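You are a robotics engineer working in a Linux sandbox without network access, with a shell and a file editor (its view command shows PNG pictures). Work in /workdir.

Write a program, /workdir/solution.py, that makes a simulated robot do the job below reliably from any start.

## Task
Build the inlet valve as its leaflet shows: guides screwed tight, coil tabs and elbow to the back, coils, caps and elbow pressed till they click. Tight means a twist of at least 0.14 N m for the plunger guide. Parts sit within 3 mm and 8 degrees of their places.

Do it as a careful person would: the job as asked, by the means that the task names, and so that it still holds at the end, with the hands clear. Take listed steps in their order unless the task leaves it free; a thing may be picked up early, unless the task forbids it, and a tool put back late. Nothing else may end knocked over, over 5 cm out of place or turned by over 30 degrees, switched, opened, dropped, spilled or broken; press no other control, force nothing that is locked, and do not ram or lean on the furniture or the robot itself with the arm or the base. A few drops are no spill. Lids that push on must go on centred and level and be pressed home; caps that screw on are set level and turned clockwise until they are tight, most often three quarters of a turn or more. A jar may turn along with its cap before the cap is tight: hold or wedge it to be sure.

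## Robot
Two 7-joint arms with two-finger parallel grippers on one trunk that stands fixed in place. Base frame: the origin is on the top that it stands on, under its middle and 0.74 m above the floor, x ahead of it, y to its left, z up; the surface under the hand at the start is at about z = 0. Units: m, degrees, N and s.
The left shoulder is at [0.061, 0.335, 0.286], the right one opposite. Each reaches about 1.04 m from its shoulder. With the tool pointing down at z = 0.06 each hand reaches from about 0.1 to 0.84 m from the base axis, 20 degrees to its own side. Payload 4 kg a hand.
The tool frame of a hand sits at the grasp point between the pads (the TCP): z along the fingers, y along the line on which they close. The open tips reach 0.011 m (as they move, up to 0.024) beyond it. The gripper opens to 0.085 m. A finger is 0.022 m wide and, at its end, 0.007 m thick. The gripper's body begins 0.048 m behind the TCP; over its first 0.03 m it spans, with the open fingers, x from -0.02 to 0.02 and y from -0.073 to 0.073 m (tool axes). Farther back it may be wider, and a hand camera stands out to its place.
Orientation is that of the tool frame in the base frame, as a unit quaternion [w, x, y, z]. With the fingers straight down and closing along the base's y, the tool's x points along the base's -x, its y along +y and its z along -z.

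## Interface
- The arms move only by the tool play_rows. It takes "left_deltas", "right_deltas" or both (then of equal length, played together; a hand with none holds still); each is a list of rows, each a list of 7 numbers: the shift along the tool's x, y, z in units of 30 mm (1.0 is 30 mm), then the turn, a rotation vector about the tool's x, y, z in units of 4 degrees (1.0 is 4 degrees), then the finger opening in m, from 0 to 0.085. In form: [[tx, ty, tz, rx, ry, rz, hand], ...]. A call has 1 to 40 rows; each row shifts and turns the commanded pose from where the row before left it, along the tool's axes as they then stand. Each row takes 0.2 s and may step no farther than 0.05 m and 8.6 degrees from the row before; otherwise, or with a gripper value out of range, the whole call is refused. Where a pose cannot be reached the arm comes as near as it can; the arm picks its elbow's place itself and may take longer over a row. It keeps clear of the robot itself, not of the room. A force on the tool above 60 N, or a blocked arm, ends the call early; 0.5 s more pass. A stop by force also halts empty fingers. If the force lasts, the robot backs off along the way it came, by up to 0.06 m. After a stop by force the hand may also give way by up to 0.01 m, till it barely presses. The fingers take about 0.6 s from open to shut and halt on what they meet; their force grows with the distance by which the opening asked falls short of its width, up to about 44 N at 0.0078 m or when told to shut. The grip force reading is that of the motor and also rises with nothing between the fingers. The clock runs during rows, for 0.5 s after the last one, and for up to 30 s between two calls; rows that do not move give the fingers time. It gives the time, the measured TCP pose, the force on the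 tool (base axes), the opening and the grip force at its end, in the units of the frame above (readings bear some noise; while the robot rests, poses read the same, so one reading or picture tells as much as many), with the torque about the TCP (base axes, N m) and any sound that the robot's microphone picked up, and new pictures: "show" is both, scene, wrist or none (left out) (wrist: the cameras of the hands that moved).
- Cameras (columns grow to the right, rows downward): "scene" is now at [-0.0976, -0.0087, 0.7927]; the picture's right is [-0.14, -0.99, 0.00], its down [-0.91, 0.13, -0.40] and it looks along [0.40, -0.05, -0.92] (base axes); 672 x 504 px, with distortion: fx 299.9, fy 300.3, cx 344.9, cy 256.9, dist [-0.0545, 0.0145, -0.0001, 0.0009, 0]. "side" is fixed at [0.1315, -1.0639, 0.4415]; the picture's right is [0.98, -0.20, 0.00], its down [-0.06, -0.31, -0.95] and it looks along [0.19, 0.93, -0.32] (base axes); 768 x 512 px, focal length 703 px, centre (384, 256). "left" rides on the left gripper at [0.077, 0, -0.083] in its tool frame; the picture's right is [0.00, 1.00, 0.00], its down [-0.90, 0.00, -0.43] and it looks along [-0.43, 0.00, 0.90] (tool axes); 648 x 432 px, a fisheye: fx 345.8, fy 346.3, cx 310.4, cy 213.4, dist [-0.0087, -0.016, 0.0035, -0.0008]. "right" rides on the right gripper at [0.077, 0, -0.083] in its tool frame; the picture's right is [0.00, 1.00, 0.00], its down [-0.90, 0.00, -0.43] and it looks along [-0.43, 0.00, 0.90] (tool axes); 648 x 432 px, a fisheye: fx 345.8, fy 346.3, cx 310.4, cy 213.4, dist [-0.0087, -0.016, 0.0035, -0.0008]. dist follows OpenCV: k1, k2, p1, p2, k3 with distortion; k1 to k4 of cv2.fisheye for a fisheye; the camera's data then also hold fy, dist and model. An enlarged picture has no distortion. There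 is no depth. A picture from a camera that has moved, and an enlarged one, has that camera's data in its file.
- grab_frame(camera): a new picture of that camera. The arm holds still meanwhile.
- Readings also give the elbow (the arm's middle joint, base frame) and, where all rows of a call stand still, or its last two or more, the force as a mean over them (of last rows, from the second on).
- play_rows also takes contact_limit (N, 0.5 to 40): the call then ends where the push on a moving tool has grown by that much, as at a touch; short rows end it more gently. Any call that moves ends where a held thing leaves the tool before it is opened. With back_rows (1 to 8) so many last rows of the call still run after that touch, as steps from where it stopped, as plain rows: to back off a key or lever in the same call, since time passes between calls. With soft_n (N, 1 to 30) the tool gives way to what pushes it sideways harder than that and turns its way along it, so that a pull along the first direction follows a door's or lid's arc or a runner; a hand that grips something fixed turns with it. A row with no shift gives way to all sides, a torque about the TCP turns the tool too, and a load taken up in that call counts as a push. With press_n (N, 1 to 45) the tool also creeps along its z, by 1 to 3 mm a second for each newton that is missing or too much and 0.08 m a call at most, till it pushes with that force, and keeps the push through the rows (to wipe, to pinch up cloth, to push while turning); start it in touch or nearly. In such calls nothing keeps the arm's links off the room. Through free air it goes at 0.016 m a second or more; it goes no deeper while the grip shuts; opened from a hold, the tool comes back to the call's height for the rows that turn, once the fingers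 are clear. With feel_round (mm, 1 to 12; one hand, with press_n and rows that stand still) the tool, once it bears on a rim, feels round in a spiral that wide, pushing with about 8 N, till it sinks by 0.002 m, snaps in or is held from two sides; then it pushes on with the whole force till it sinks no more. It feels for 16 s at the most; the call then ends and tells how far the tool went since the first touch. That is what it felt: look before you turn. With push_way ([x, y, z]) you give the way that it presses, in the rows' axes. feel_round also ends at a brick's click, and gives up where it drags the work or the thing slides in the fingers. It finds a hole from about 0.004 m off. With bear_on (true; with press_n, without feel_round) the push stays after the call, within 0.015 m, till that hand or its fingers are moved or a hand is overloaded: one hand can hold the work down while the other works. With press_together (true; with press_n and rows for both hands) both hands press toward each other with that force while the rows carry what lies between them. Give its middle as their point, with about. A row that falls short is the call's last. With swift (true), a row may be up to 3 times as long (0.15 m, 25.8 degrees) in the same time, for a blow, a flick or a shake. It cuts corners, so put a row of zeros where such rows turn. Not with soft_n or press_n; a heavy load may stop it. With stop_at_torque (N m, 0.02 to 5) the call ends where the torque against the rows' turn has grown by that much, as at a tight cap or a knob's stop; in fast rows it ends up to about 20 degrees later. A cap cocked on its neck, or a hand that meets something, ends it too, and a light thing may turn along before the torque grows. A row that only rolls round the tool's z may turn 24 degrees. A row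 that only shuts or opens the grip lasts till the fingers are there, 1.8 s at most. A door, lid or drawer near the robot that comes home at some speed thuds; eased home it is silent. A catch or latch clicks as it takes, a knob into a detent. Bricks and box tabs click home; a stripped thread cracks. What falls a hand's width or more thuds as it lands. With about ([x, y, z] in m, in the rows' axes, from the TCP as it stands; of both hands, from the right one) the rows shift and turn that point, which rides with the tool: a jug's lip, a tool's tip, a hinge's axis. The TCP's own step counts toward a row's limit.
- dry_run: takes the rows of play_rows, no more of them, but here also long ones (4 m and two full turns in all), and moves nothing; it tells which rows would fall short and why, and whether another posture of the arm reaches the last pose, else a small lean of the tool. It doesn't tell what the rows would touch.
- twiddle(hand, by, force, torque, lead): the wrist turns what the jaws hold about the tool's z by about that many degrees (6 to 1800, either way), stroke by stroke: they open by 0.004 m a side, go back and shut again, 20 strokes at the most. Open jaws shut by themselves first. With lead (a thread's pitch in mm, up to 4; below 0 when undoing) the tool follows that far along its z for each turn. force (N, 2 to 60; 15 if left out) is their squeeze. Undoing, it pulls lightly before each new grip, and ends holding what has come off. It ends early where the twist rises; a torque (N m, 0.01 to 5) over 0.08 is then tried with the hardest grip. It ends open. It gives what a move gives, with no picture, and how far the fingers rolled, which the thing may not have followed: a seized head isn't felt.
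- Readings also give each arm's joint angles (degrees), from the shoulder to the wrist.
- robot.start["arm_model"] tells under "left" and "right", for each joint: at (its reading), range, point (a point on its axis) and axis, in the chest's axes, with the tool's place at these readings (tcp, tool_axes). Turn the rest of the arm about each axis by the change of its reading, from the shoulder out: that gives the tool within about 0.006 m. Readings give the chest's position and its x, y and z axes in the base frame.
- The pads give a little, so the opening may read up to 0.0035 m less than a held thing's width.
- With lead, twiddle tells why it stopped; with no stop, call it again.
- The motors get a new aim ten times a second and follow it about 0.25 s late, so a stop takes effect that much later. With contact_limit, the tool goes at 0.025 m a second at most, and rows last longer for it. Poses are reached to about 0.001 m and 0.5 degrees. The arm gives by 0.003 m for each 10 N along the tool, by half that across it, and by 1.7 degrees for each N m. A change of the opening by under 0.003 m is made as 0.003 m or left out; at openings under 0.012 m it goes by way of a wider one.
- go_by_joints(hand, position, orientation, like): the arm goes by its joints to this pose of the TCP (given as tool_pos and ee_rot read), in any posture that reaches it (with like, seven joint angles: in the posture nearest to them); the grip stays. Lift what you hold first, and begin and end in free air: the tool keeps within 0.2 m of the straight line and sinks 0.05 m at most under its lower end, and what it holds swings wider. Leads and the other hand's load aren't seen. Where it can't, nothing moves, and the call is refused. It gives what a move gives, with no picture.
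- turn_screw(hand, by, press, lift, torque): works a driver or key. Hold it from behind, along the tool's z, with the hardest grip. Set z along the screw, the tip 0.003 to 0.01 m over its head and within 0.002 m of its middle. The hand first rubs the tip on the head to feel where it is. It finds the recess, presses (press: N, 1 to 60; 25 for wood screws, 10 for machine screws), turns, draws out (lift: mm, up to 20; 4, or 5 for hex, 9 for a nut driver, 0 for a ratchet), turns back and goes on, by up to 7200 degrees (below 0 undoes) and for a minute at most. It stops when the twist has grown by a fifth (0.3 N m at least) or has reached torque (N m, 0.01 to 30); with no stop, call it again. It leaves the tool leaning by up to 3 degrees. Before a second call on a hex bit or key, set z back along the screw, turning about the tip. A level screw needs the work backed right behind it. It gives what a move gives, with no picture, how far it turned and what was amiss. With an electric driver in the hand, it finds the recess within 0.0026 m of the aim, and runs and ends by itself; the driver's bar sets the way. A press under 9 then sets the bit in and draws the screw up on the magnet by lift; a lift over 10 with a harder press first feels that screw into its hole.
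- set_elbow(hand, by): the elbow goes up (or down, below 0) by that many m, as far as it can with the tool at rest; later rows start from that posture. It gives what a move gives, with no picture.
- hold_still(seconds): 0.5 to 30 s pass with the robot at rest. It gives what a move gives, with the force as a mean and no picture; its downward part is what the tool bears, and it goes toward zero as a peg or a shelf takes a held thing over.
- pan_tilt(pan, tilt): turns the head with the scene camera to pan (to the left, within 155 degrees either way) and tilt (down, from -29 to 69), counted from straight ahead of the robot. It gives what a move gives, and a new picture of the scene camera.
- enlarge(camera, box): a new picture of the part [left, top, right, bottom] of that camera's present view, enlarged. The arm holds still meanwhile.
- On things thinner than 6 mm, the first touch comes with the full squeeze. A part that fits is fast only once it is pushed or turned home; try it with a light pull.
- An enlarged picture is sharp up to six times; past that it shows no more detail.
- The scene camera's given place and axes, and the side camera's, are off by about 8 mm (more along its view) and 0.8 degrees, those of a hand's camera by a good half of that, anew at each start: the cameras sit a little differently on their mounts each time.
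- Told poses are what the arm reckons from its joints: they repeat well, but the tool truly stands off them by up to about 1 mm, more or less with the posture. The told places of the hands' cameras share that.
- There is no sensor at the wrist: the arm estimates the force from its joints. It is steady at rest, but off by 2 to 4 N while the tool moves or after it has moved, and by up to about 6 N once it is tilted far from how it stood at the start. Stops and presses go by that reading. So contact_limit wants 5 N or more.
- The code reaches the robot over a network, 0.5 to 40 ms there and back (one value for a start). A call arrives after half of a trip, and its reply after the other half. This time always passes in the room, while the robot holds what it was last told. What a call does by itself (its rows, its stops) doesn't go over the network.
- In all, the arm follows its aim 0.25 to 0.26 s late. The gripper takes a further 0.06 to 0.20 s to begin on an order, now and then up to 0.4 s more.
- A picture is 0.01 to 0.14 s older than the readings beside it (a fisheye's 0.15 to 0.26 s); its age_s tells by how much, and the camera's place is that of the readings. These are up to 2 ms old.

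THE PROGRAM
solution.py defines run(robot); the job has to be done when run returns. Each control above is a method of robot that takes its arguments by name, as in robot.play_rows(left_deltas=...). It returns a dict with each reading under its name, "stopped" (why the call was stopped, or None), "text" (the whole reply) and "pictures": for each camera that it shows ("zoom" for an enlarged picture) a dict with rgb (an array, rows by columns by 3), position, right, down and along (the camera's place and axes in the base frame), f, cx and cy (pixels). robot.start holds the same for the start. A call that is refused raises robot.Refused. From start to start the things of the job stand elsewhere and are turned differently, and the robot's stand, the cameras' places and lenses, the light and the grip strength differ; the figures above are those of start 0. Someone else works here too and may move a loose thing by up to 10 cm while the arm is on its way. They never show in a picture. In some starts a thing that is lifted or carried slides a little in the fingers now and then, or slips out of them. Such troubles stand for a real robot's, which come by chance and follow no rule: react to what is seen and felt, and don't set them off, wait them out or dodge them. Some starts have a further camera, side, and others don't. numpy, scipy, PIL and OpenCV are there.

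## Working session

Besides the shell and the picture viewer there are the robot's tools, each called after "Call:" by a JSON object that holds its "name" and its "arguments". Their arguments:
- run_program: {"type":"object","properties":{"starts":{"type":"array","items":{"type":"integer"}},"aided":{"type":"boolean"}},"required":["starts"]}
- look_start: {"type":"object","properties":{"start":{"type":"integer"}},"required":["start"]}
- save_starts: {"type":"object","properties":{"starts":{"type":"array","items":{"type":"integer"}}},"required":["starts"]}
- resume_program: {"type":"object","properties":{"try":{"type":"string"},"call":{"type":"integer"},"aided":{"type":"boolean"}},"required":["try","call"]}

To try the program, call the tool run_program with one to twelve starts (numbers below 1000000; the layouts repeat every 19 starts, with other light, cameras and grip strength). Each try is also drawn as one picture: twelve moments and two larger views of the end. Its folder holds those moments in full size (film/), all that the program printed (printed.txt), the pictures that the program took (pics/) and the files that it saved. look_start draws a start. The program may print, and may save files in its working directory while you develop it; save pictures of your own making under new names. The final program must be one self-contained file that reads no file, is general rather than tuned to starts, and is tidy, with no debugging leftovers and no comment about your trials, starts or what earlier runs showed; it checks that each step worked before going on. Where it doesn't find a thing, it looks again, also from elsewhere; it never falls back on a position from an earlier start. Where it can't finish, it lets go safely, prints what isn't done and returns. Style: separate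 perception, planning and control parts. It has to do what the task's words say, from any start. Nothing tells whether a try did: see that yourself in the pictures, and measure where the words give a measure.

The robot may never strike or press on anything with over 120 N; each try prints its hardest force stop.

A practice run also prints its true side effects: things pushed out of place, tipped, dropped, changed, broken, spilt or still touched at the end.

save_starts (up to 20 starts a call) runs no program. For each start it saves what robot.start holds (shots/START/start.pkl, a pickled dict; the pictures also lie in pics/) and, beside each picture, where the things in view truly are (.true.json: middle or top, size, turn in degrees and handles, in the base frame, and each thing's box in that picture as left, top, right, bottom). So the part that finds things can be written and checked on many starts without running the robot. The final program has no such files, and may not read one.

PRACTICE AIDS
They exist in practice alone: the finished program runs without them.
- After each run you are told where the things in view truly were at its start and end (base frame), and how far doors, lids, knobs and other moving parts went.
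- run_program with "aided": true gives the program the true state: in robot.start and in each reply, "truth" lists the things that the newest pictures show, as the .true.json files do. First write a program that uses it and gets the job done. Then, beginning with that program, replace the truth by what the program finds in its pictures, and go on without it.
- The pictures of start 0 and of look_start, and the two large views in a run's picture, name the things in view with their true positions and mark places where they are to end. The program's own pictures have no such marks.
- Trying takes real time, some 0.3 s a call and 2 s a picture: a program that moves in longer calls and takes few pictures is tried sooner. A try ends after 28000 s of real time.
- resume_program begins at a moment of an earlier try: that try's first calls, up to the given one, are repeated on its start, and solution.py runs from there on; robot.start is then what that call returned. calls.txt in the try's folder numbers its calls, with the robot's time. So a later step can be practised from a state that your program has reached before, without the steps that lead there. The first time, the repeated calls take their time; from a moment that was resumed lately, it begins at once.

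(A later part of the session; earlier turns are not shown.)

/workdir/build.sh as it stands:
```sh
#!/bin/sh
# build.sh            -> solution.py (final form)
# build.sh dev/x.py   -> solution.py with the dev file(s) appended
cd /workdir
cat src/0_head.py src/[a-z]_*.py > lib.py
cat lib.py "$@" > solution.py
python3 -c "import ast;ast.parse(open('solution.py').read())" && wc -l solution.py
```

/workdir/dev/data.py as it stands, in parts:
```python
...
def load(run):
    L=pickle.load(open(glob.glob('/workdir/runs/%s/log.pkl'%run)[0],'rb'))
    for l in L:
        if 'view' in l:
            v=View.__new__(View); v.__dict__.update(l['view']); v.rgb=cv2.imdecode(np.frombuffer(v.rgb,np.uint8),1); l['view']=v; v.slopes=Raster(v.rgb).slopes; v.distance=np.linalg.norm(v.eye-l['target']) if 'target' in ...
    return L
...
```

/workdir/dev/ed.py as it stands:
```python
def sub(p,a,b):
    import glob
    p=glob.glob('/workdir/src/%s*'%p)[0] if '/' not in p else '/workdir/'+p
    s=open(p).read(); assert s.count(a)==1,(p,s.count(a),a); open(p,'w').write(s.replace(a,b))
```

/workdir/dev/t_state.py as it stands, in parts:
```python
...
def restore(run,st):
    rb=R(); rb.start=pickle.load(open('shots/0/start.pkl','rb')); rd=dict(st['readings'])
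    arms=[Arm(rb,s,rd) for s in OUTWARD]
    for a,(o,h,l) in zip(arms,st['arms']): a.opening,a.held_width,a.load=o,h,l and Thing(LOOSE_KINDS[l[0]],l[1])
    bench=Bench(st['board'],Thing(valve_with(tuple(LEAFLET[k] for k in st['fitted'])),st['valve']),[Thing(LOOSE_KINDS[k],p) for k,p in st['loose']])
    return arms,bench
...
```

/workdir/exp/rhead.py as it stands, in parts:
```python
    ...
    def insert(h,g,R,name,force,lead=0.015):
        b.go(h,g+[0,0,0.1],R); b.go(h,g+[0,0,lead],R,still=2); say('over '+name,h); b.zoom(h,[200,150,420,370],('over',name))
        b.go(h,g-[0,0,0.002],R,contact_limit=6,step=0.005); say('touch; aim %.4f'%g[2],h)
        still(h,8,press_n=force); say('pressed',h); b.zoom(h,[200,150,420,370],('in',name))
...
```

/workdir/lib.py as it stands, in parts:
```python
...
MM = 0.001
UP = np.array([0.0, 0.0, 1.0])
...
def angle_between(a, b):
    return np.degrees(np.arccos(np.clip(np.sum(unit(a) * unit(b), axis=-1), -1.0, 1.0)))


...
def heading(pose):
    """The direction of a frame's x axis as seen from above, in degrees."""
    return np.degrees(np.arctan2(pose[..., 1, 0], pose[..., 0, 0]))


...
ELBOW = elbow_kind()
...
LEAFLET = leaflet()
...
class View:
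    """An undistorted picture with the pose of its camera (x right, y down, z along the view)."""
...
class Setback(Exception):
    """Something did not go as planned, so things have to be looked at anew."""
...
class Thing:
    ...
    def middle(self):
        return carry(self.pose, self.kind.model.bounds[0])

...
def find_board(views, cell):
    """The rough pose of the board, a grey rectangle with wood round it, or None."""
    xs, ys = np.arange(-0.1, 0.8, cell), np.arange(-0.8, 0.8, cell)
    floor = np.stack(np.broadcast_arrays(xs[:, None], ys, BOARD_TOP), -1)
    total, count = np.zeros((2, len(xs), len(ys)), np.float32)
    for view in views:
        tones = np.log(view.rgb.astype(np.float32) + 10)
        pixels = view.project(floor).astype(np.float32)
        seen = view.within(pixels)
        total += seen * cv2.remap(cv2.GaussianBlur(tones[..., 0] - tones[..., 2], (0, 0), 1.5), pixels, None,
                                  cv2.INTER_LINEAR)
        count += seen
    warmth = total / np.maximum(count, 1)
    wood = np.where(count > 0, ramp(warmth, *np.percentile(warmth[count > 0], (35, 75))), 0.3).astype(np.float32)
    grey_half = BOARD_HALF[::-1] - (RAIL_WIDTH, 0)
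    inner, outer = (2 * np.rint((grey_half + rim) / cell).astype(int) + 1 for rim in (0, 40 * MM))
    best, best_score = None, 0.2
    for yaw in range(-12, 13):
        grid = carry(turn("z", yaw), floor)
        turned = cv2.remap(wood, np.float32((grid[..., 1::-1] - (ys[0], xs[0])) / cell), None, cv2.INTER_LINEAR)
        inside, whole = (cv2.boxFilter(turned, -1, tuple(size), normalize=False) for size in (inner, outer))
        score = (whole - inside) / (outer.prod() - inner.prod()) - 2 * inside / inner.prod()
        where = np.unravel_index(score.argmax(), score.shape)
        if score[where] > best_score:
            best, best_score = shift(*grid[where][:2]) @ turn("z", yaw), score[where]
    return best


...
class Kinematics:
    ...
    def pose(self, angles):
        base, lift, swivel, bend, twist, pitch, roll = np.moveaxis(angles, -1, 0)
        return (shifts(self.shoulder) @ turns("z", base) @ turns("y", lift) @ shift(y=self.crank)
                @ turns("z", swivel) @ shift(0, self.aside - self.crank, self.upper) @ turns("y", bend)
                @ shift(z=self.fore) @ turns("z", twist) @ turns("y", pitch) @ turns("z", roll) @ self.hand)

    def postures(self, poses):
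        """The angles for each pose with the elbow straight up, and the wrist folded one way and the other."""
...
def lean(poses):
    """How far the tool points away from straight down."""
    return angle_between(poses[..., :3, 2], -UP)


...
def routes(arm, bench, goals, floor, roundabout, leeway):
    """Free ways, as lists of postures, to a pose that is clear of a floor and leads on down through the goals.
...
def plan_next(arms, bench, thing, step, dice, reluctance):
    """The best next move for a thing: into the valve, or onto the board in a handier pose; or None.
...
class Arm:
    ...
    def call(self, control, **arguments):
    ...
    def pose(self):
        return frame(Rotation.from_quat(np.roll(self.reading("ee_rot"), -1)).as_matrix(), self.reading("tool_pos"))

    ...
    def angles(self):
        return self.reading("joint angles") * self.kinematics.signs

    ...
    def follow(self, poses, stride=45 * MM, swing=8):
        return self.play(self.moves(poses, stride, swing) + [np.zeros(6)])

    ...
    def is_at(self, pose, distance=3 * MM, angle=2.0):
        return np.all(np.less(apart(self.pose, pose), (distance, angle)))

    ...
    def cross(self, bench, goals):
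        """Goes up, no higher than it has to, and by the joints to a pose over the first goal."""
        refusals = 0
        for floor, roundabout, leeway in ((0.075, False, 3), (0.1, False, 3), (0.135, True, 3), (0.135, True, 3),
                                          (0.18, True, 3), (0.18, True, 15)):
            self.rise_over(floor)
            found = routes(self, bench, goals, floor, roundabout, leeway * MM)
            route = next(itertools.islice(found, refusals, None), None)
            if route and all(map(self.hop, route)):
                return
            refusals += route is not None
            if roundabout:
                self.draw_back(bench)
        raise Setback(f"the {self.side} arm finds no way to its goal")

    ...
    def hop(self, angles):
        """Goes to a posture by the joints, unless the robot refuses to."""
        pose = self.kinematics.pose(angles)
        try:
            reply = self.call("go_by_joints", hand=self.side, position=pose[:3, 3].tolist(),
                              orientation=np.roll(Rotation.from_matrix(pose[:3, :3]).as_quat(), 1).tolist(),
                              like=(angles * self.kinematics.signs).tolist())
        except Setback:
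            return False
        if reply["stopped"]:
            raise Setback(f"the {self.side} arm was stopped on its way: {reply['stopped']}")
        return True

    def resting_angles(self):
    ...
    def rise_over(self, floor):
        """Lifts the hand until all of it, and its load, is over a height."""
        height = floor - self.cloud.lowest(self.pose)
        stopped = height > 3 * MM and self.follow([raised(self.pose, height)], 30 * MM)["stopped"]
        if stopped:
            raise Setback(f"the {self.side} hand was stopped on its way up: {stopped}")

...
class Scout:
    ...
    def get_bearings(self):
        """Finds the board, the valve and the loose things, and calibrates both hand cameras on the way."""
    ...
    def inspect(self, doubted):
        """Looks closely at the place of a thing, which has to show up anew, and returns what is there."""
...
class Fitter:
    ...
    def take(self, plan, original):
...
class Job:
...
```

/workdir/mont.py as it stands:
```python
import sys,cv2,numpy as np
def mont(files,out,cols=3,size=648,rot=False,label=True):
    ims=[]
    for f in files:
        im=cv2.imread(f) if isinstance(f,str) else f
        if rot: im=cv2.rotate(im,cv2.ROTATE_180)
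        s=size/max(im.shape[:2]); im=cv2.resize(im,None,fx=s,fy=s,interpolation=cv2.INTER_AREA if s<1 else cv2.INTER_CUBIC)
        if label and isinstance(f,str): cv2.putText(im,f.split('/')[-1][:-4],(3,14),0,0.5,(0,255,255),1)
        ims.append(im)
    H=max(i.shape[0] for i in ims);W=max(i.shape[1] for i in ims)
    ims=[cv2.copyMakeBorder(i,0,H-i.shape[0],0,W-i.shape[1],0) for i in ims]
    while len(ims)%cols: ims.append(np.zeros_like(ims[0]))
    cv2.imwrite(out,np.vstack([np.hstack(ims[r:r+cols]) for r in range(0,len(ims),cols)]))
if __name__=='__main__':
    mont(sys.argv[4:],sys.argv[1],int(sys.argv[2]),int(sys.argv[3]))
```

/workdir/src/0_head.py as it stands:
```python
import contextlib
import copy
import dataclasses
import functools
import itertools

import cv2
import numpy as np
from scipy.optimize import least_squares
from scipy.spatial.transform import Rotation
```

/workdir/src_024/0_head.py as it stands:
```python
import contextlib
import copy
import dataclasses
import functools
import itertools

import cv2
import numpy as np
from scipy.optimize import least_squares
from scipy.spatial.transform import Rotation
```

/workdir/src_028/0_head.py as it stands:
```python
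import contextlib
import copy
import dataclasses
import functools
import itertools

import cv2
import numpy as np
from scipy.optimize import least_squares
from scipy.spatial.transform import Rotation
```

```bash
cd /workdir; sh build.sh dev/rec.py >/dev/null; python3 - <<'E'
import sys; sys.path.insert(0,'dev')
from t_state import *
st=pickle.load(open('runs/028_start117/states.pkl','rb'))[1]
arms,bench=restore('',st); K=arms[0].kinematics
b=np.array([-3, -22, 0, 136, 111, -36, -16.])
for ok,a in ((1,[23,30,0,135,153,-66,-4]),(1,[-28, -17, 0, 137, 93, -15, -25]), (0,[-53, -12, 0, 139, 75, 6, -34]), (0,[-64, -3, 0, 131, 74, 11, -23]), (0,[-44, -10, 0, 137, 76, 8, -46]), (0,[-61, 0, 0, 129, 37, 28, -25]),
              (1,[-30, -20, 0, 130, 112, -17, -44]), (0,[-70, 20, 0, 120, 23, 87, 19]), (0,[25, 0, 0, 75, 0, 100, -44]), (0,[0, -10, 0, 115, 60, 20, -30])):
    P=K.pose(np.linspace(b,np.array(a,float),9))
    up=P[:,2,:3]
    print(ok,a,lean(P).round(),'upswing',angle_between(up,up[0]).round(), 'z',P[:,2,3].round(2).min())
E
grep -c "refused" runs/02[0-8]*/log.txt | grep -v ":0"
```

```text
1 [23, 30, 0, 135, 153, -66, -4] [59. 51. 44. 38. 35. 35. 39. 45. 53.] upswing [ 0.  8. 16. 24. 31. 38. 45. 52. 58.] z 0.16
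1 [-28, -17, 0, 137, 93, -15, -25] [59. 59. 60. 60. 61. 61. 61. 61. 60.] upswing [ 0.  2.  4.  5.  7.  9. 11. 13. 14.] z 0.38
0 [-53, -12, 0, 139, 75, 6, -34] [59. 60. 60. 60. 60. 59. 57. 54. 52.] upswing [ 0.  4.  7. 11. 14. 17. 20. 23. 26.] z 0.32
0 [-64, -3, 0, 131, 74, 11, -23] [59. 60. 60. 60. 59. 58. 56. 53. 50.] upswing [ 0.  2.  5.  7.  9. 11. 12. 14. 16.] z 0.31
0 [-44, -10, 0, 137, 76, 8, -46] [59. 60. 60. 60. 60. 58. 57. 54. 51.] upswing [ 0.  5.  9. 14. 18. 23. 27. 30. 33.] z 0.32
0 [-61, 0, 0, 129, 37, 28, -25] [59. 62. 63. 62. 60. 55. 49. 41. 32.] upswing [ 0.  6. 11. 16. 21. 25. 29. 33. 37.] z 0.25
1 [-30, -20, 0, 130, 112, -17, -44] [59. 59. 60. 60. 61. 62. 63. 64. 65.] upswing [ 0.  1.  3.  5.  6.  8. 10. 12. 14.] z 0.39
0 [-70, 20, 0, 120, 23, 87, 19] [59. 61. 60. 55. 47. 40. 36. 40. 51.] upswing [ 0.  3.  3.  7. 16. 29. 44. 62. 81.] z 0.23
0 [25, 0, 0, 75, 0, 100, -44] [59. 70. 76. 76. 69. 56. 40. 22.  5.] upswing [ 0. 12. 23. 32. 40. 47. 52. 56. 61.] z 0.39
0 [0, -10, 0, 115, 60, 20, -30] [59. 63. 67. 70. 71. 72. 71. 69. 66.] upswing [ 0.  5. 10. 15. 19. 24. 28. 32. 35.] z 0.39
runs/021_start0/log.txt:2
runs/024_start58/log.txt:1
runs/024_start66/log.txt:2
runs/027_start100/log.txt:1
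runs/027_start96/log.txt:1
runs/027_start99/log.txt:1
runs/028_start110/log.txt:4
runs/028_start117/log.txt:25
```

```bash
cd /workdir; python3 - <<'E'
import sys; sys.path.insert(0,'dev')
from t_state import *
for run in ('024_start58','024_start66','027_start100','027_start96','027_start99','028_start110'):
  try: S=pickle.load(open('runs/%s/states.pkl'%run,'rb'))
  except Exception as e: print(run,e); continue
  for st in S:
    if 'refused' not in st['m']: continue
    arms,bench=restore('',st); side,goal=st['goal']; arm=arms[side=='right']; K=arm.kinematics
    print(run,st['n'],side,arm.load and arm.load.kind.name,arm.angles.round(),arm.pose[:3,3].round(3),goal[:3,3].round(3),K.postures(goal).round().tolist(), st['m'][-50:])
E
```

```text
024_start58 409 right guide [ 114.  -38. -128.  138.   30.   46. -139.] [ 0.281 -0.195  0.184] [ 0.311 -0.175  0.085] [[44.0, 53.0, 0.0, 92.0, -12.0, 84.0, -9.0], [44.0, 53.0, 0.0, 92.0, 168.0, -84.0, 171.0]]  was refused: it found no way there; nothing moved
024_start66 1010 left guide [  -3.  100. -119.  105.  -98.  -65.  170.] [ 0.288 -0.168  0.21 ] [ 0.292 -0.163  0.08 ] [[-34.0, 58.0, -0.0, 105.0, -86.0, 65.0, 161.0], [-34.0, 58.0, -0.0, 105.0, 94.0, -65.0, -19.0]]  was refused: it found no way there; nothing moved
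024_start66 1020 left guide [  -3.  100. -119.  105.  -98.  -65.  170.] [ 0.288 -0.168  0.21 ] [ 0.322 -0.14   0.101] [[-61.0, 42.0, -0.0, 84.0, 0.0, 54.0, 89.0], [-61.0, 42.0, -0.0, 84.0, -180.0, -54.0, -91.0]]  was refused: it found no way there; nothing moved
027_start100 653 right None [101.  48.   1.  71.   9.  72.  53.] [-0.097  0.183  0.12 ] [-0.094  0.19   0.12 ] [[104.0, 58.0, 0.0, 52.0, 5.0, 92.0, 13.0], [104.0, 58.0, 0.0, 52.0, -175.0, -92.0, -167.0]]  was refused: it found no way there; nothing moved
027_start96 80 right elbow [ 68.  36.   1. 116.  95. -35. -11.] [0.401 0.073 0.112] [ 0.331 -0.045  0.094] [[26.0, 28.0, 0.0, 133.0, 79.0, 27.0, 41.0], [26.0, 28.0, 0.0, 133.0, -101.0, -27.0, -139.0]]  was refused: it found no way there; nothing moved
027_start99 184 right None [ 96.  43.  -0.  91. -35.  56. -11.] [0.163 0.174 0.107] [0.159 0.177 0.054] [[104.0, 55.0, 0.0, 91.0, -54.0, 61.0, -38.0], [104.0, 55.0, 0.0, 91.0, 126.0, -61.0, 142.0]]  was refused: it found no way there; nothing moved
028_start110 650 right red coil [ 38.  27.   4. 136. -84. -30.  51.] [0.233 0.036 0.112] [0.42  0.156 0.072] [[78.0, 63.0, 0.0, 73.0, -58.0, 72.0, -46.0], [78.0, 63.0, 0.0, 73.0, 122.0, -72.0, 134.0]]  was refused: it found no way there; nothing moved
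028_start110 652 right red coil [  35.   16.    8.  132. -108.  -31.   80.] [0.233 0.036 0.173] [0.42  0.156 0.072] [[78.0, 63.0, 0.0, 73.0, -58.0, 72.0, -46.0], [78.0, 63.0, 0.0, 73.0, 122.0, -72.0, 134.0]]  was refused: it found no way there; nothing moved
028_start110 654 right red coil [ 50.  11.   3. 136. -75.  -5.  82.] [0.291 0.022 0.178] [0.42  0.156 0.072] [[78.0, 63.0, 0.0, 73.0, -58.0, 72.0, -46.0], [78.0, 63.0, 0.0, 73.0, 122.0, -72.0, 134.0]]  was refused: it found no way there; nothing moved
028_start110 656 right red coil [  41.    2.   -5.  136. -127.  -18.  121.] [ 0.322 -0.04   0.219] [0.42  0.156 0.072] [[78.0, 63.0, 0.0, 73.0, -58.0, 72.0, -46.0], [78.0, 63.0, 0.0, 73.0, 122.0, -72.0, 134.0]]  was refused: it found no way there; nothing moved
```

```bash
cd /workdir; cat > dev/x_hop.py <<'E'


def run(robot):
    np.set_printoptions(precision=3, suppress=True, linewidth=200)
    job = Job(robot); s = job.scout; L, R = s.arms
    s.get_bearings()
    thing = min((t for t in s.bench.loose if t.kind is ELBOW), key=lambda t: -t.middle[1])
    thing = [t for t in s.inspect(thing) if t.kind is ELBOW][0]
    plan = plan_next([L], s.bench, thing, LEAFLET[0], s.dice, 2)
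    job.fitter.take(plan, thing)
    print(L.angles, L.load is not None)
    def go(a, tag=''):
        a = np.array(a, float)
        try:
            ok = L.hop(a)
        except Setback as e: ok = e
        print(tag, a, ok, L.angles.round())
        return ok
    def rows(a):
        L.follow(list(L.kinematics.pose(np.linspace(L.angles, np.array(a, float), 12)[1:])))
        print('rows', a, L.angles.round())
    L.rise_over(0.18)
    go([-30, 15, 0, 110, 0, 40, 0]); go([-30, 15, 0, 120, 0, 15, 0]); go([-30, 15, 0, 120, 0, 5, 0]); go([-30, 15, 0, 120, 0, -5, 0]); go([-30, 15, 0, 120, 0, -15, 0])
    go([-30, 15, 0, 120, 0, 15, 0]); go([-30, 15, 0, 120, 90, 15, 0]); go([-30, 15, 0, 120, 90, -15, 0]); go([-30, 15, 0, 120, 90, 15, 0])
    rows([-30, 15, 0, 120, 90, -15, 0]); go([-30, 15, 0, 120, 90, -25, 0]); go([-30, 15, 0, 120, 130, -45, 100]); go([-30, 15, 0, 120, 130, -15, 0])
    rows([-30, 15, 0, 120, 130, 15, 0]); go([-30, 15, 0, 120, 90, 25, 0]); go([-30, 15, 0, 120, -90, 25, 0]); go([-30, 15, 0, 120, 0, 45, -160]); go([-30, 15, 0, 120, 0, 45, 160])
    rows([-50, 5, 0, 130, 60, 25, 100]); rows([-30, 15, 0, 120, 100, -20, 70])
E
sh build.sh dev/x_hop.py
```

```text
2531 solution.py
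```

Call:
{"name": "run_program", "arguments": {"starts": [117], "aided": true}}

```text
start 117: the program ran to its end; ended at 244 s after 100 calls; force stops 0; side effects: none; picture: runs/032_start117/film.png
truly, at the start (base frame, m): valve diaphragm middle [0.165, -0.065, 0.008], turned -124.0 degrees; steel plunger middle [0.264, -0.269, 0.026], turned -109.0 degrees; filter screen middle [0.387, 0.05, 0.021], turned -52.0 degrees; valve diaphragm middle [0.346, -0.249, 0.019], turned 145.0 degrees; steel plunger middle [0.394, 0.108, 0.026], turned 83.0 degrees; filter screen middle [0.403, -0.058, 0.021], turned -140.0 degrees; plunger guide middle [0.154, 0.23, 0.014], turned 50.0 degrees; red coil middle [0.282, -0.116, 0.027], turned 171.0 degrees; red dust cap middle [0.13, 0.117, 0.017], turned -56.0 degrees; plunger guide middle [0.114, -0.16, 0.014], turned -139.0 degrees; blue coil middle [0.293, 0.33, 0.027], turned -164.0 degrees; blue dust cap middle [0.352, -0.115, 0.028], turned -96.0 degrees; outlet elbow middle [0.367, 0.279, 0.02], turned -60.0 degrees; valve leaflet middle [0.611, -0.25, 0.133], turned -90.0 degrees; valve job board middle [0.341, 0.02, 0.017], turned -90.0 degrees; valve body middle [0.271, 0.02, 0.034], turned -90.0 degrees
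truly, at the end (base frame, m): valve diaphragm middle [0.165, -0.065, 0.008], turned -124.0 degrees; steel plunger middle [0.264, -0.269, 0.026], turned -109.0 degrees; filter screen middle [0.387, 0.05, 0.021], turned -52.0 degrees; valve diaphragm middle [0.346, -0.249, 0.019], turned 145.0 degrees; steel plunger middle [0.394, 0.108, 0.026], turned 83.0 degrees; filter screen middle [0.403, -0.058, 0.021], turned -140.0 degrees; plunger guide middle [0.154, 0.23, 0.014], turned 50.0 degrees; red coil middle [0.282, -0.116, 0.027], turned 171.0 degrees; red dust cap middle [0.13, 0.117, 0.017], turned -56.0 degrees; plunger guide middle [0.114, -0.16, 0.014], turned -139.0 degrees; blue coil middle [0.293, 0.33, 0.027], turned -164.0 degrees; blue dust cap middle [0.352, -0.115, 0.028], turned -96.0 degrees; outlet elbow middle [0.704, 0.09, 0.017], turned 161.0 degrees; valve job board middle [0.341, 0.02, 0.017], turned -90.0 degrees; valve body middle [0.271, 0.02, 0.034], turned -90.0 degrees; valve leaflet middle [0.611, -0.25, 0.133], turned -90.0 degrees
[ -7.   27.6  -1.6 128.5   2.5  24.7 125.3] True
 [-30.  15.   0. 110.   0.  40.   0.] True [-31.  15.   0. 110.   0.  40.  -1.]
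 [-30.  15.   0. 120.   0.  15.   0.] True [-30.  15.   0. 120.   0.  16.  -0.]
 [-30.  15.   0. 120.   0.   5.   0.] True [-30.  15.   0. 120.   0.   5.  -0.]
 [-30.  15.   0. 120.   0.  -5.   0.] True [-30.  15.   0. 120.   0.  -5.  -0.]
 [-30.  15.   0. 120.   0. -15.   0.] True [-30.  15.   0. 120.   0. -15.  -0.]
 [-30.  15.   0. 120.   0.  15.   0.] True [-30.  15.  -0. 120.   1.  15.  -1.]
 [-30.  15.   0. 120.  90.  15.   0.] True [-30.  15.  -0. 120.  90.  15.   0.]
 [-30.  15.   0. 120.  90. -15.   0.] True [-28.  15.  -3. 120.  90. -14.   0.]
 [-30.  15.   0. 120.  90.  15.   0.] True [-31.  15.   2. 120.  91.  14.  -1.]
rows [-30, 15, 0, 120, 90, -15, 0] [-30.  15.  -0. 120.  87.   6.   3.]
 [-30.  15.   0. 120.  90. -25.   0.] True [-28.  15.  -3. 120.  91. -24.  -1.]
 [-30.  15.   0. 120. 130. -45. 100.] True [-27.  15.  -3. 120. 131. -44.  99.]
 [-30.  15.   0. 120. 130. -15.   0.] True [-32.  15.   3. 120. 127. -15.   3.]
rows [-30, 15, 0, 120, 130, 15, 0] [-35.  15.   6. 120. 130.  14.  -1.]
 [-30.  15.   0. 120.  90.  25.   0.] True [-29.  15.  -1. 120.  89.  26.   1.]
 [-30.  15.   0. 120. -90.  25.   0.] True [-30.  15.   0. 120. -90.  25.   0.]
 [ -30.   15.    0.  120.    0.   45. -160.] True [ -32.   15.    2.  120.   -1.   45. -159.]
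 [-30.  15.   0. 120.   0.  45. 160.] True [-28.  15.  -3. 120.   1.  45. 159.]
rows [-50, 5, 0, 130, 60, 25, 100] [-53.   5.   3. 130.  57.  25. 103.]
rows [-30, 15, 0, 120, 100, -20, 70] [-38.  15.  10. 120.  97. -23.  72.]
```

```bash
cd /workdir; cat runs/032_start117/printed.txt
```

```text
[ -7.   27.6  -1.6 128.5   2.5  24.7 125.3] True
 [-30.  15.   0. 110.   0.  40.   0.] True [-31.  15.   0. 110.   0.  40.  -1.]
 [-30.  15.   0. 120.   0.  15.   0.] True [-30.  15.   0. 120.   0.  16.  -0.]
 [-30.  15.   0. 120.   0.   5.   0.] True [-30.  15.   0. 120.   0.   5.  -0.]
 [-30.  15.   0. 120.   0.  -5.   0.] True [-30.  15.   0. 120.   0.  -5.  -0.]
 [-30.  15.   0. 120.   0. -15.   0.] True [-30.  15.   0. 120.   0. -15.  -0.]
 [-30.  15.   0. 120.   0.  15.   0.] True [-30.  15.  -0. 120.   1.  15.  -1.]
 [-30.  15.   0. 120.  90.  15.   0.] True [-30.  15.  -0. 120.  90.  15.   0.]
 [-30.  15.   0. 120.  90. -15.   0.] True [-28.  15.  -3. 120.  90. -14.   0.]
 [-30.  15.   0. 120.  90.  15.   0.] True [-31.  15.   2. 120.  91.  14.  -1.]
rows [-30, 15, 0, 120, 90, -15, 0] [-30.  15.  -0. 120.  87.   6.   3.]
 [-30.  15.   0. 120.  90. -25.   0.] True [-28.  15.  -3. 120.  91. -24.  -1.]
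 [-30.  15.   0. 120. 130. -45. 100.] True [-27.  15.  -3. 120. 131. -44.  99.]
 [-30.  15.   0. 120. 130. -15.   0.] True [-32.  15.   3. 120. 127. -15.   3.]
rows [-30, 15, 0, 120, 130, 15, 0] [-35.  15.   6. 120. 130.  14.  -1.]
 [-30.  15.   0. 120.  90.  25.   0.] True [-29.  15.  -1. 120.  89.  26.   1.]
 [-30.  15.   0. 120. -90.  25.   0.] True [-30.  15.   0. 120. -90.  25.   0.]
 [ -30.   15.    0.  120.    0.   45. -160.] True [ -32.   15.    2.  120.   -1.   45. -159.]
 [-30.  15.   0. 120.   0.  45. 160.] True [-28.  15.  -3. 120.   1.  45. 159.]
rows [-50, 5, 0, 130, 60, 25, 100] [-53.   5.   3. 130.  57.  25. 103.]
rows [-30, 15, 0, 120, 100, -20, 70] [-38.  15.  10. 120.  97. -23.  72.]
```

```bash
cd /workdir; sh build.sh dev/rec.py >/dev/null; cat runs/032_start117/calls.txt | tail -24 | tr '\n' ';'; python3 - <<'E'
import sys; sys.path.insert(0,'dev')
from t_state import *
st=pickle.load(open('runs/028_start117/states.pkl','rb'))[1]
arms,bench=restore('',st); K=arms[0].kinematics
b=np.array([-3, -22, 0, 136, 111, -36, -16.])
for ok,a in ((1,[23,30,0,135,153,-66,-4]),(1,[-28, -17, 0, 137, 93, -15, -25]), (0,[-53, -12, 0, 139, 75, 6, -34]), (0,[-64, -3, 0, 131, 74, 11, -23]), (0,[-44, -10, 0, 137, 76, 8, -46]), (0,[-61, 0, 0, 129, 37, 28, -25]),
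              (1,[-30, -20, 0, 130, 112, -17, -44]), (0,[-70, 20, 0, 120, 23, 87, 19]), (0,[25, 0, 0, 75, 0, 100, -44]), (0,[0, -10, 0, 115, 60, 20, -30])):
    P=K.pose(np.linspace(b,np.array(a,float),9))
    ax=P[:,:3,:3]@np.array([-.707,0,-.707])
    print(ok,a,angle_between(ax,UP).round(),'y',angle_between(P[:,:3,1],UP).round())
for a in ([-30, 15, 0, 120, 0, -15, 0],[-30, 15, 0, 120, 90, 15, 0],[-30, 15, 0, 120, 90, -15, 0],[-30, 15, 0, 120, 87, 6, 0]): print(K.pose(np.array(a,float))[:3,3])
E
```

```text
77 154.1 s play_rows;78 155.7 s play_rows;79 156.8 s play_rows;80 158.5 s play_rows;81 165.6 s go_by_joints;82 167.6 s go_by_joints;83 168.8 s go_by_joints;84 170.0 s go_by_joints;85 171.2 s go_by_joints;86 173.4 s go_by_joints;87 178.6 s go_by_joints;88 180.8 s go_by_joints;89 183.0 s go_by_joints;90 184.1 s play_rows;91 186.4 s go_by_joints;92 192.1 s go_by_joints;93 197.7 s go_by_joints;94 200.6 s play_rows;95 203.4 s go_by_joints;96 213.2 s go_by_joints;97 221.9 s go_by_joints;98 238.6 s go_by_joints;99 241.5 s play_rows;100 244.4 s play_rows;1 [23, 30, 0, 135, 153, -66, -4] [77. 73. 71. 71. 73. 77. 82. 90. 98.] y [146. 138. 130. 122. 115. 108. 102.  97.  94.]
1 [-28, -17, 0, 137, 93, -15, -25] [77. 79. 81. 82. 84. 85. 86. 87. 88.] y [146. 146. 145. 145. 144. 143. 141. 140. 138.]
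0 [-53, -12, 0, 139, 75, 6, -34] [77. 81. 84. 86. 88. 89. 89. 88. 87.] y [146. 145. 144. 141. 138. 135. 131. 127. 124.]
0 [-64, -3, 0, 131, 74, 11, -23] [77. 80. 82. 83. 84. 84. 83. 82. 79.] y [146. 146. 145. 144. 141. 139. 136. 134. 131.]
0 [-44, -10, 0, 137, 76, 8, -46] [77. 81. 85. 88. 90. 91. 92. 92. 90.] y [146. 144. 142. 139. 134. 130. 126. 121. 117.]
0 [-61, 0, 0, 129, 37, 28, -25] [77. 83. 88. 91. 91. 90. 86. 80. 73.] y [146. 146. 143. 138. 132. 126. 119. 114. 108.]
1 [-30, -20, 0, 130, 112, -17, -44] [77. 79. 80. 81. 83. 85. 86. 88. 90.] y [146. 146. 145. 145. 145. 144. 144. 143. 142.]
0 [-70, 20, 0, 120, 23, 87, 19] [77. 78. 76. 71. 62. 49. 33. 16.  6.] y [146. 149. 148. 144. 137. 128. 117. 104.  90.]
0 [25, 0, 0, 75, 0, 100, -44] [ 77.  88. 100. 108. 107.  99.  84.  67.  49.] y [146. 152. 147. 134. 120. 106.  96.  89.  87.]
0 [0, -10, 0, 115, 60, 20, -30] [ 77.  82.  87.  92.  96. 100. 103. 104. 103.] y [146. 149. 149. 148. 145. 140. 135. 129. 123.]
[0.5783 0.029  0.315 ]
[0.5694 0.127  0.2584]
[ 0.4893 -0.0117  0.2583]
[0.5499 0.0831 0.2509]
```

View /workdir/runs/032_start117/film.png

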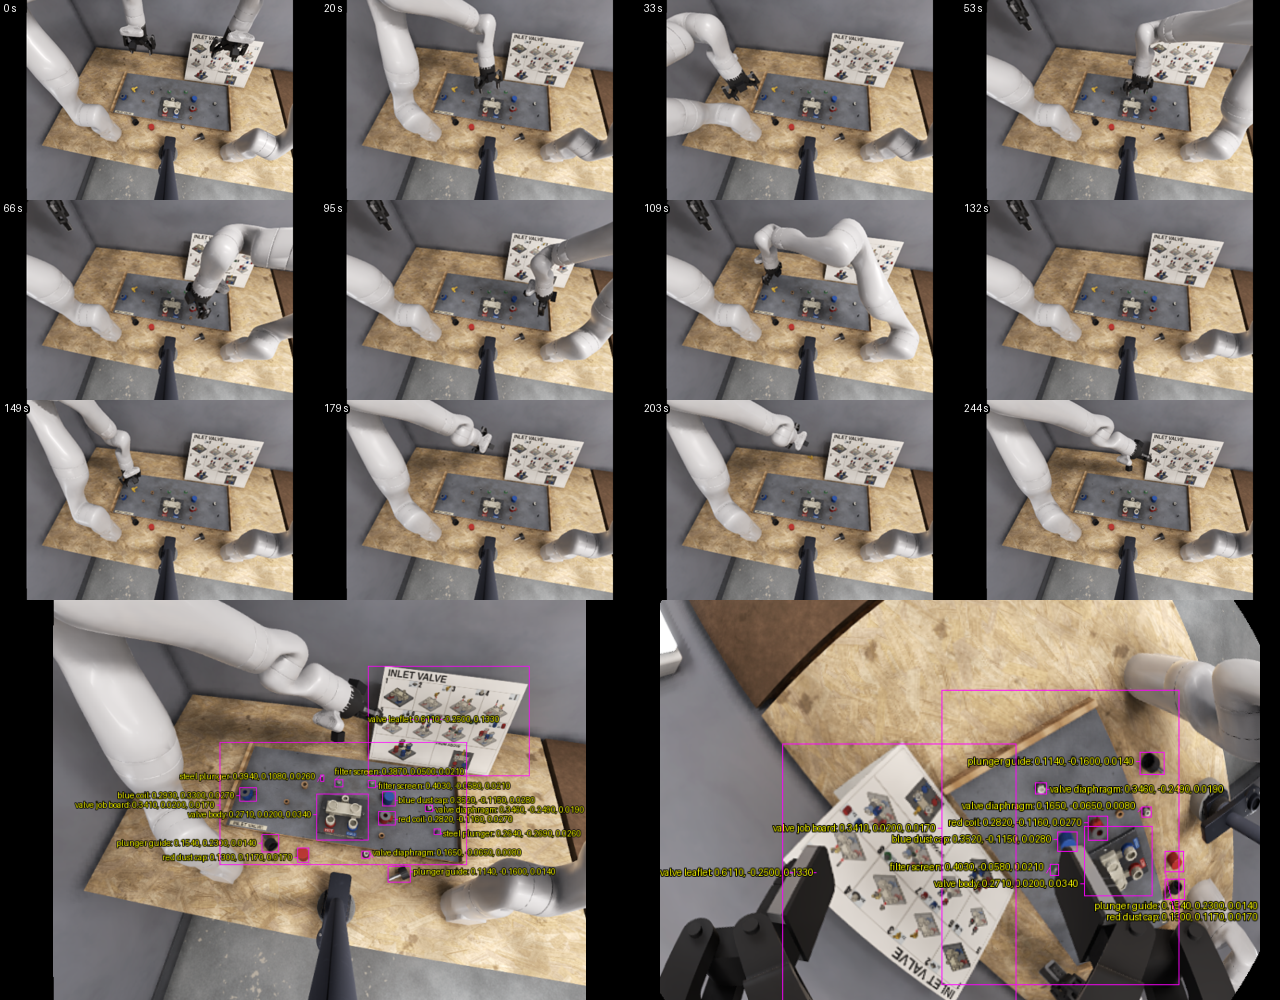

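```bash
cd /workdir; python3 - <<'E'
import sys; sys.path.insert(0,'dev')
from ed import sub
sub('g_control','''        """Goes to a posture by the joints, unless the robot refuses to."""
        pose = self.kinematics.pose(angles)
        try:
            reply = self.call("go_by_joints", hand=self.side, position=pose[:3, 3].tolist(),
                              orientation=np.roll(Rotation.from_matrix(pose[:3, :3]).as_quat(), 1).tolist(),
                              like=(angles * self.kinematics.signs).tolist())
        except Setback:
            return False
        if reply["stopped"]:
            raise Setback(f"the {self.side} arm was stopped on its way: {reply['stopped']}")
        return True
''','''        """Goes to a posture by the joints or, if the robot refuses that, by rows; tells whether it got there."""
        pose, arrived = self.kinematics.pose(angles), True
        try:
            reply = self.call("go_by_joints", hand=self.side, position=pose[:3, 3].tolist(),
                              orientation=np.roll(Rotation.from_matrix(pose[:3, :3]).as_quat(), 1).tolist(),
                              like=(angles * self.kinematics.signs).tolist())
        except Setback:
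            reply = self.follow(self.kinematics.pose(np.linspace(self.angles, angles, 12)[1:]), 20 * MM, 5)
            arrived = self.is_at(pose, 10 * MM, 5) and np.abs(self.angles - angles).max() < 25
        if reply["stopped"]:
            raise Setback(f"the {self.side} arm was stopped on its way: {reply['stopped']}")
        return arrived
''')
sub('g_control','''        refusals = 0
        for floor, roundabout, leeway in ((0.075, False, 3), (0.1, False, 3), (0.135, True, 3), (0.135, True, 3),
                                          (0.18, True, 3), (0.18, True, 15)):
            self.rise_over(floor)
            found = routes(self, bench, goals, floor, roundabout, leeway * MM)
            route = next(itertools.islice(found, refusals, None), None)
            if route and all(map(self.hop, route)):
                return
            refusals += route is not None
''','''        failures = 0
        for floor, roundabout, leeway in ((0.075, False, 3), (0.1, False, 3), (0.135, True, 3), (0.135, True, 3),
                                          (0.18, True, 3), (0.22, True, 3), (0.18, True, 15)):
            self.rise_over(floor)
            found = routes(self, bench, goals, floor, roundabout, leeway * MM)
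            route = next(itertools.islice(found, failures // 2, None), None)
            if route and all(map(self.hop, route)):
                return
            failures += route is not None
''')
sub('d_finding','''        where = np.unravel_index(score.argmax(), score.shape)
''','''        score[np.any(np.abs(floor[..., :2] - (0.35, 0)) > (0.2, 0.35), axis=-1)] = 0
        where = np.unravel_index(score.argmax(), score.shape)
''')
sub('d_finding','''"""The rough pose of the board, a grey rectangle with wood round it, or None."""''','''"""The rough pose of the board, a grey rectangle within reach and with wood round it, or None."""''')
E
sh build.sh dev/rec.py; cat > dev/t_board.py <<'E'
import sys,pickle,json,glob,os; sys.path.insert(0,'.')
import lib
from lib import *
import time
src=open('lib.py').read()
for i in sorted(map(int,os.listdir('shots'))):
    s=pickle.load(open(f'shots/{i}/start.pkl','rb')); T=json.load(open(f'shots/{i}/pics/000_scene.true.json'))['things']
    b=[t for t in T if 'board' in t['name']][0]
    loc={}
    def tr(f,e,a):
        if f.f_code.co_name=='find_board':
            def t2(f,e,a):
                if e=='return': loc.update(f.f_locals)
                return t2
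            return t2
    sys.settrace(tr); p=find_board([View(s['pictures']['scene'])],5*MM); sys.settrace(None)
    print(i,None if p is None else (np.round((p[:2,3]-b['centre'][:2])*1000),round(np.degrees(np.arctan2(p[1,0],p[0,0])))),b['yaw'],round(float(loc['best_score']),2), s['head pan, tilt'] if 'head pan, tilt' in s else '')
E
python3 dev/t_board.py
```

```text
2585 solution.py
0 (array([-21.,  15.]), 0) -90.0 0.62 [-7.9, 66.5]
1 (array([-6., 10.]), 0) -90.0 0.71 [-5.6, 63.8]
2 (array([ -4., -17.]), -2) -90.0 0.65 [0.0, 63.9]
3 (array([ 4., -5.]), 0) -90.0 0.65 [-4.8, 68.8]
4 (array([ 3., -6.]), -1) -90.0 0.67 [-26.2, 68.8]
5 (array([-11.,  20.]), 0) -90.0 0.61 [-2.9, 62.8]
6 (array([ -1., -12.]), -2) -90.0 0.69 [4.5, 59.0]
7 (array([-6., 10.]), 0) -90.0 0.61 [2.6, 55.3]
8 (array([-6., 10.]), 0) -90.0 0.66 [7.7, 68.8]
9 (array([-6.,  5.]), 0) -90.0 0.66 [-1.3, 64.9]
10 (array([15.,  4.]), -1) -90.0 0.66 [17.0, 64.4]
11 (array([-3., -2.]), -2) -90.0 0.65 [15.2, 68.8]
12 (array([-1., -6.]), -1) -90.0 0.66 [-2.9, 68.8]
13 (array([-1.,  0.]), 0) -90.0 0.71 [12.6, 68.1]
14 (array([ 4., 30.]), 0) -90.0 0.59 [-6.4, 65.3]
15 (array([ -6., -10.]), 0) -90.0 0.65 [-10.5, 65.6]
16 (array([ 14., -20.]), 0) -90.0 0.68 [-1.4, 65.7]
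17 (array([-1., 10.]), 0) -90.0 0.59 [-15.8, 61.4]
18 (array([-11.,   4.]), -2) -90.0 0.59 [23.0, 56.1]
113 (array([ 3., -2.]), -2) -90.0 0.57 [12.5, 68.8]
132 (array([-7., -2.]), -2) -90.0 0.6 [0.9, 65.7]
151 (array([-11.,  -5.]), 0) -90.0 0.63 [9.1, 62.8]
170 (array([19.,  5.]), 0) -90.0 0.66 [23.0, 68.8]
189 (array([18., -2.]), -2) -90.0 0.58 [5.3, 63.9]
200 (array([-10.,   4.]), -1) -90.0 0.64 [10.6, 64.4]
201 (array([4., 0.]), 0) -90.0 0.71 [19.4, 66.0]
202 (array([-5., 13.]), -2) -90.0 0.63 [-4.2, 66.2]
203 (array([-11.,  -1.]), -1) -90.0 0.66 [5.1, 61.2]
204 (array([-10.,  16.]), 1) -90.0 0.59 [-5.3, 68.8]
205 (array([14.,  0.]), 0) -90.0 0.69 [-15.1, 66.3]
206 (array([ 9., 10.]), 0) -90.0 0.71 [11.3, 66.5]
207 (array([ 4., 10.]), 0) -90.0 0.65 [-11.2, 64.0]
208 (array([-1.,  0.]), 0) -90.0 0.66 [11.1, 64.8]
209 (array([-3.,  3.]), -2) -90.0 0.67 [-9.2, 66.5]
210 (array([-11.,   0.]), 0) -90.0 0.66 [-6.9, 63.6]
211 (array([24., 15.]), 0) -90.0 0.69 [5.6, 62.1]
212 (array([14., -5.]), 0) -90.0 0.66 [-7.8, 68.8]
213 (array([-18.,  14.]), -2) -90.0 0.6 [-9.0, 63.4]
214 (array([-12.,   4.]), -1) -90.0 0.63 [-9.0, 65.4]
```

```bash
cd /workdir; cat dev/data.py; python3 - <<'E'
import sys,glob,pickle; sys.path.insert(0,'.')
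from lib import *
np.set_printoptions(precision=1,suppress=True)
for f in sorted(glob.glob('runs/02[4-8]*/log.pkl')):
    try: L=pickle.load(open(f,'rb'))
    except Exception: continue
    if not L: continue
    T=[t for e in L[:20] for t in (e['truth'] or []) if 'board' in t['name']]
    if not T: continue
    b=L[-1]['board']; print(f[5:-8],(b[:2,3]-T[0]['centre'][:2])*1000,round(heading(b),2),end=' | ')
E
```

```text
import sys,pickle,glob,time; sys.path.insert(0,'/workdir')
from lib import *
from mont import mont
np.set_printoptions(precision=4,suppress=True,linewidth=170)
def load(run):
    L=pickle.load(open(glob.glob('/workdir/runs/%s/log.pkl'%run)[0],'rb'))
    for l in L:
        if 'view' in l:
            v=View.__new__(View); v.__dict__.update(l['view']); v.rgb=cv2.imdecode(np.frombuffer(v.rgb,np.uint8),1); l['view']=v; v.slopes=Raster(v.rgb).slopes; v.distance=np.linalg.norm(v.eye-l['target']) if 'target' in l else .3; v.blinds=[(hand_shape(round(l.get('gap',.085)/MM))[0],v.tool)]
    return L
def bgr(v): return np.ascontiguousarray(v.rgb[...,::-1])
def draw(im,v,model,pose,col=(0,255,255),scale=1):
    p,_=model.lines(carry(inverse(pose),v.pose[:3,3]))
    for x,y in (v.project(carry(pose,p))+.5)*scale-.5: cv2.circle(im,(int(round(x*4)),int(round(y*4))),2,col,-1,cv2.LINE_AA,2)
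    return im
MOUNT=pickle.load(open('/workdir/dev/mount.pkl','rb'))
RUNS=sorted({k[0] for k in MOUNT})
def loadc(run):
    L=load(run)
    for l in L:
        if 'view' in l: l['view'].pose=l['view'].mounted(MOUNT[run,l['side']])
    return L
def rect(v,x0,x1,y0,y1,z,cell):
    g=np.stack(np.broadcast_arrays(np.arange(x1,x0,-cell)[:,None],np.arange(y1,y0,-cell),z),-1)
    return cv2.remap(bgr(v),v.project(g).astype(np.float32),None,cv2.INTER_LINEAR)
NAMES={'valve diaphragm':DIAPHRAGM,'steel plunger':PLUNGER,'filter screen':SCREEN,'plunger guide':GUIDE,'red coil':COILS['red'],'blue coil':COILS['blue'],'red dust cap':CAPS['red'],'blue dust cap':CAPS['blue'],'outlet elbow':ELBOW,'valve body':VALVE}
def true_pose(t):
    """pose from the truth, where it can be told (else None)"""
    k=NAMES[t['name']]; c=np.array(t['centre'])
    if k is VALVE: return shift(c[0],c[1],0.011)@turn('z',t['yaw']+90)
    if t['tilt']==0:
        R=turn('z',t['yaw']+90); off=np.array([0.007 if 'coil' in t['name'] else 0,0,k.height/2])
        p=shifts(c)@R@shifts(-off); p[2,3]=t['foot_top_z'][0]; return p
    if k is GUIDE: return shifts(c)@turn('z',t['yaw'])@turn('y',t['tilt'])@shift(z=-k.height/2)
def box_centre(th):
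    p=th.kind.model.skin(2*MM)[0]; return carry(th.pose,(p.min(0)+p.max(0))/2)
024_start58 [2.  0.4] -0.04 | 024_start59 [-0.7  0.8] 0.02 | 024_start61 [ 1.4 -0.1] 0.16 | 024_start62 [1.2 1.5] 0.27 | 024_start63 [0.7 2.2] -0.15 | 024_start66 [1.1 0.4] 0.06 | 024_start67 [1.8 2. ] 0.17 | 024_start72 [-0.  -0.8] 0.07 | 026_start76 [-0.  -0.5] -0.15 | 026_start79 [0.9 2.2] -0.04 | 026_start83 [-0.3 -1.2] -0.0 | 026_start84 [ 1.4 -0.2] 0.17 | 026_start87 [-0.5  0.8] -0.22 | 026_start88 [1.3 1.9] -0.12 | 027_start100 [-0.7  1.8] -0.2 | 027_start101 [0.  0.6] -0.16 | 027_start104 [0.1 0.2] 0.1 | 027_start105 [ 0.7 -0.6] 0.09 | 027_start108 [ 0.3 -0.7] 0.08 | 027_start96 [ 0.9 -1.1] -0.1 | 027_start97 [ 0.6 -0.9] -0.0 | 027_start99 [ 2.1 -0.2] -0.15 | 028_start109 [ 1.  -1.2] -0.2 | 028_start110 [ 0.9 -0.7] 0.08 | 028_start111 [ 1.5 -0.4] 0.12 | 028_start112 [-0.  -0.5] -0.09 | 028_start114 [-0.  -0.7] 0.13 | 028_start117 [ 0.4 11.6] -0.25 | 028_start119 [-0.4 -1.3] -0.02 | 
```

```bash
cd /workdir; for r in runs/028*; do echo -n "$r: "; grep -h "grip 43.4" $r/log.txt | sed 's/.*dT //' | tr '\n' ' '; echo; done; grep -n "not tight" runs/02[78]*/log.txt; grep -n "HOLDERS\|LOOSE_KINDS" dev/*.py | cut -c1-110
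```

```text
runs/028_start109: 0.01 0.45 0.42 0.42 0.02 0.32 0.40 0.46 
runs/028_start110: 0.00 0.55 0.59 0.71 -0.01 0.46 0.61 0.58 
runs/028_start111: -0.03 0.34 0.26 0.31 -0.03 0.40 -0.15 0.10 0.16 0.27 0.16 0.17 0.14 0.13 0.24 
runs/028_start112: 0.00 0.67 0.62 0.63 
runs/028_start113: 
runs/028_start114: -0.01 0.59 0.53 0.71 -0.01 0.41 0.41 0.53 
runs/028_start117: -0.01 0.38 0.31 0.50 
runs/028_start119: 0.00 0.20 0.28 0.24 0.29 0.00 0.38 0.50 0.45 
runs/027_start105/log.txt:217: 992.8   71 !!! SETBACK the guide (red seat) is not tight call 555
runs/027_start99/log.txt:277:1312.8   83 !!! SETBACK the guide (blue seat) is not tight call 682
dev/depth.py:9:        if l['load']: v=v.behind((LOOSE_KINDS[l['load'][0]].model,v.tool@l['load'][1]))
dev/loads.py:11:        k=LOOSE_KINDS[first[0]]; tool=l['view']['tool']; nom=Thing(k,tool@first[1]); c=box_cen
dev/loads.py:19:        print(o['run'][-2:],o['n'],o['i'],LOOSE_KINDS[o['l']['load'][0]].name,(o['off']*1e3).r
dev/rec.py:37:    LOG.append(dict(side=arm.side, view=v, truth=arm.readings.get('truth'), gap=arm.gap, target=
dev/rec.py:39:    for v in views: LOG[v.index]['fits'] += [(LOOSE_KINDS.index(t.kind), t.pose) for t in things
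dev/rec.py:53:    if b: STATES.append(dict(m=m, n=NOW['n'], board=b.board, valve=b.valve and b.valve.pose, fit
dev/rec.py:58:wrap(G, 'study', lambda r, views, b, e: say('study', mark(views, *best_of(r)), '; '.join(tell(t)
dev/rec.py:60:wrap(Scout, 'take_stock', lambda r, s, v: say('stock', 'wanting', {k.name: s.wanting(k) for k in
dev/s_plunger.py:17:            found=any(LOOSE_KINDS[k] is PLUNGER and np.linalg.norm(p[:2,3]-th.pose[:2,3])<
dev/show_spots.py:3:KINDS=[VALVE,ELBOW,*COILS.values(),*CAPS.values(),SCREEN,*HOLDERS,GUIDE,DIAPHRAGM,PLUNGER]
dev/studies.py:32:        guesses=[t for c in all_clues for t in spot(c,bench,LOOSE_KINDS) if all(share_shown(
dev/studies.py:37:            if g.kind in HOLDERS: continue
dev/sv.py:8:        for k,p in l['fits']: draw(im,l['view'],LOOSE_KINDS[k].model,p)
dev/t_plan.py:4:KINDS=[VALVE,ELBOW,*COILS.values(),*CAPS.values(),SCREEN,*HOLDERS,GUIDE,DIAPHRAGM,PLUNGER]
dev/t_plan.py:15:    for h,k in (((.019,.139),0),((-.114,-.123),1),((-.052,.186),0)): bench.loose.append(Thing
dev/t_spot.py:4:KINDS=[VALVE,ELBOW,*COILS.values(),*CAPS.values(),SCREEN,*HOLDERS,GUIDE,DIAPHRAGM,PLUNGER]
dev/t_spot.py:17:        t0=time.time(); bench.valve=valve; clues.erase(VALVE.model,valve.pose); F+=[th for th
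dev/t_state.py:8:    for a,(o,h,l) in zip(arms,st['arms']): a.opening,a.held_width,a.load=o,h,l and Thing(LOOS
dev/t_state.py:9:    bench=Bench(st['board'],Thing(valve_with(tuple(LEAFLET[k] for k in st['fitted'])),st['val
dev/vthr.py:10:        if l['load']: v=v.behind((LOOSE_KINDS[l['load'][0]].model,v.tool@l['load'][1]))
dev/zv.py:9:        if l['fits']: k,p=l['fits'][-1]; t=Thing(LOOSE_KINDS[k],p); c,r=t.middle,t.radius*1.5
```

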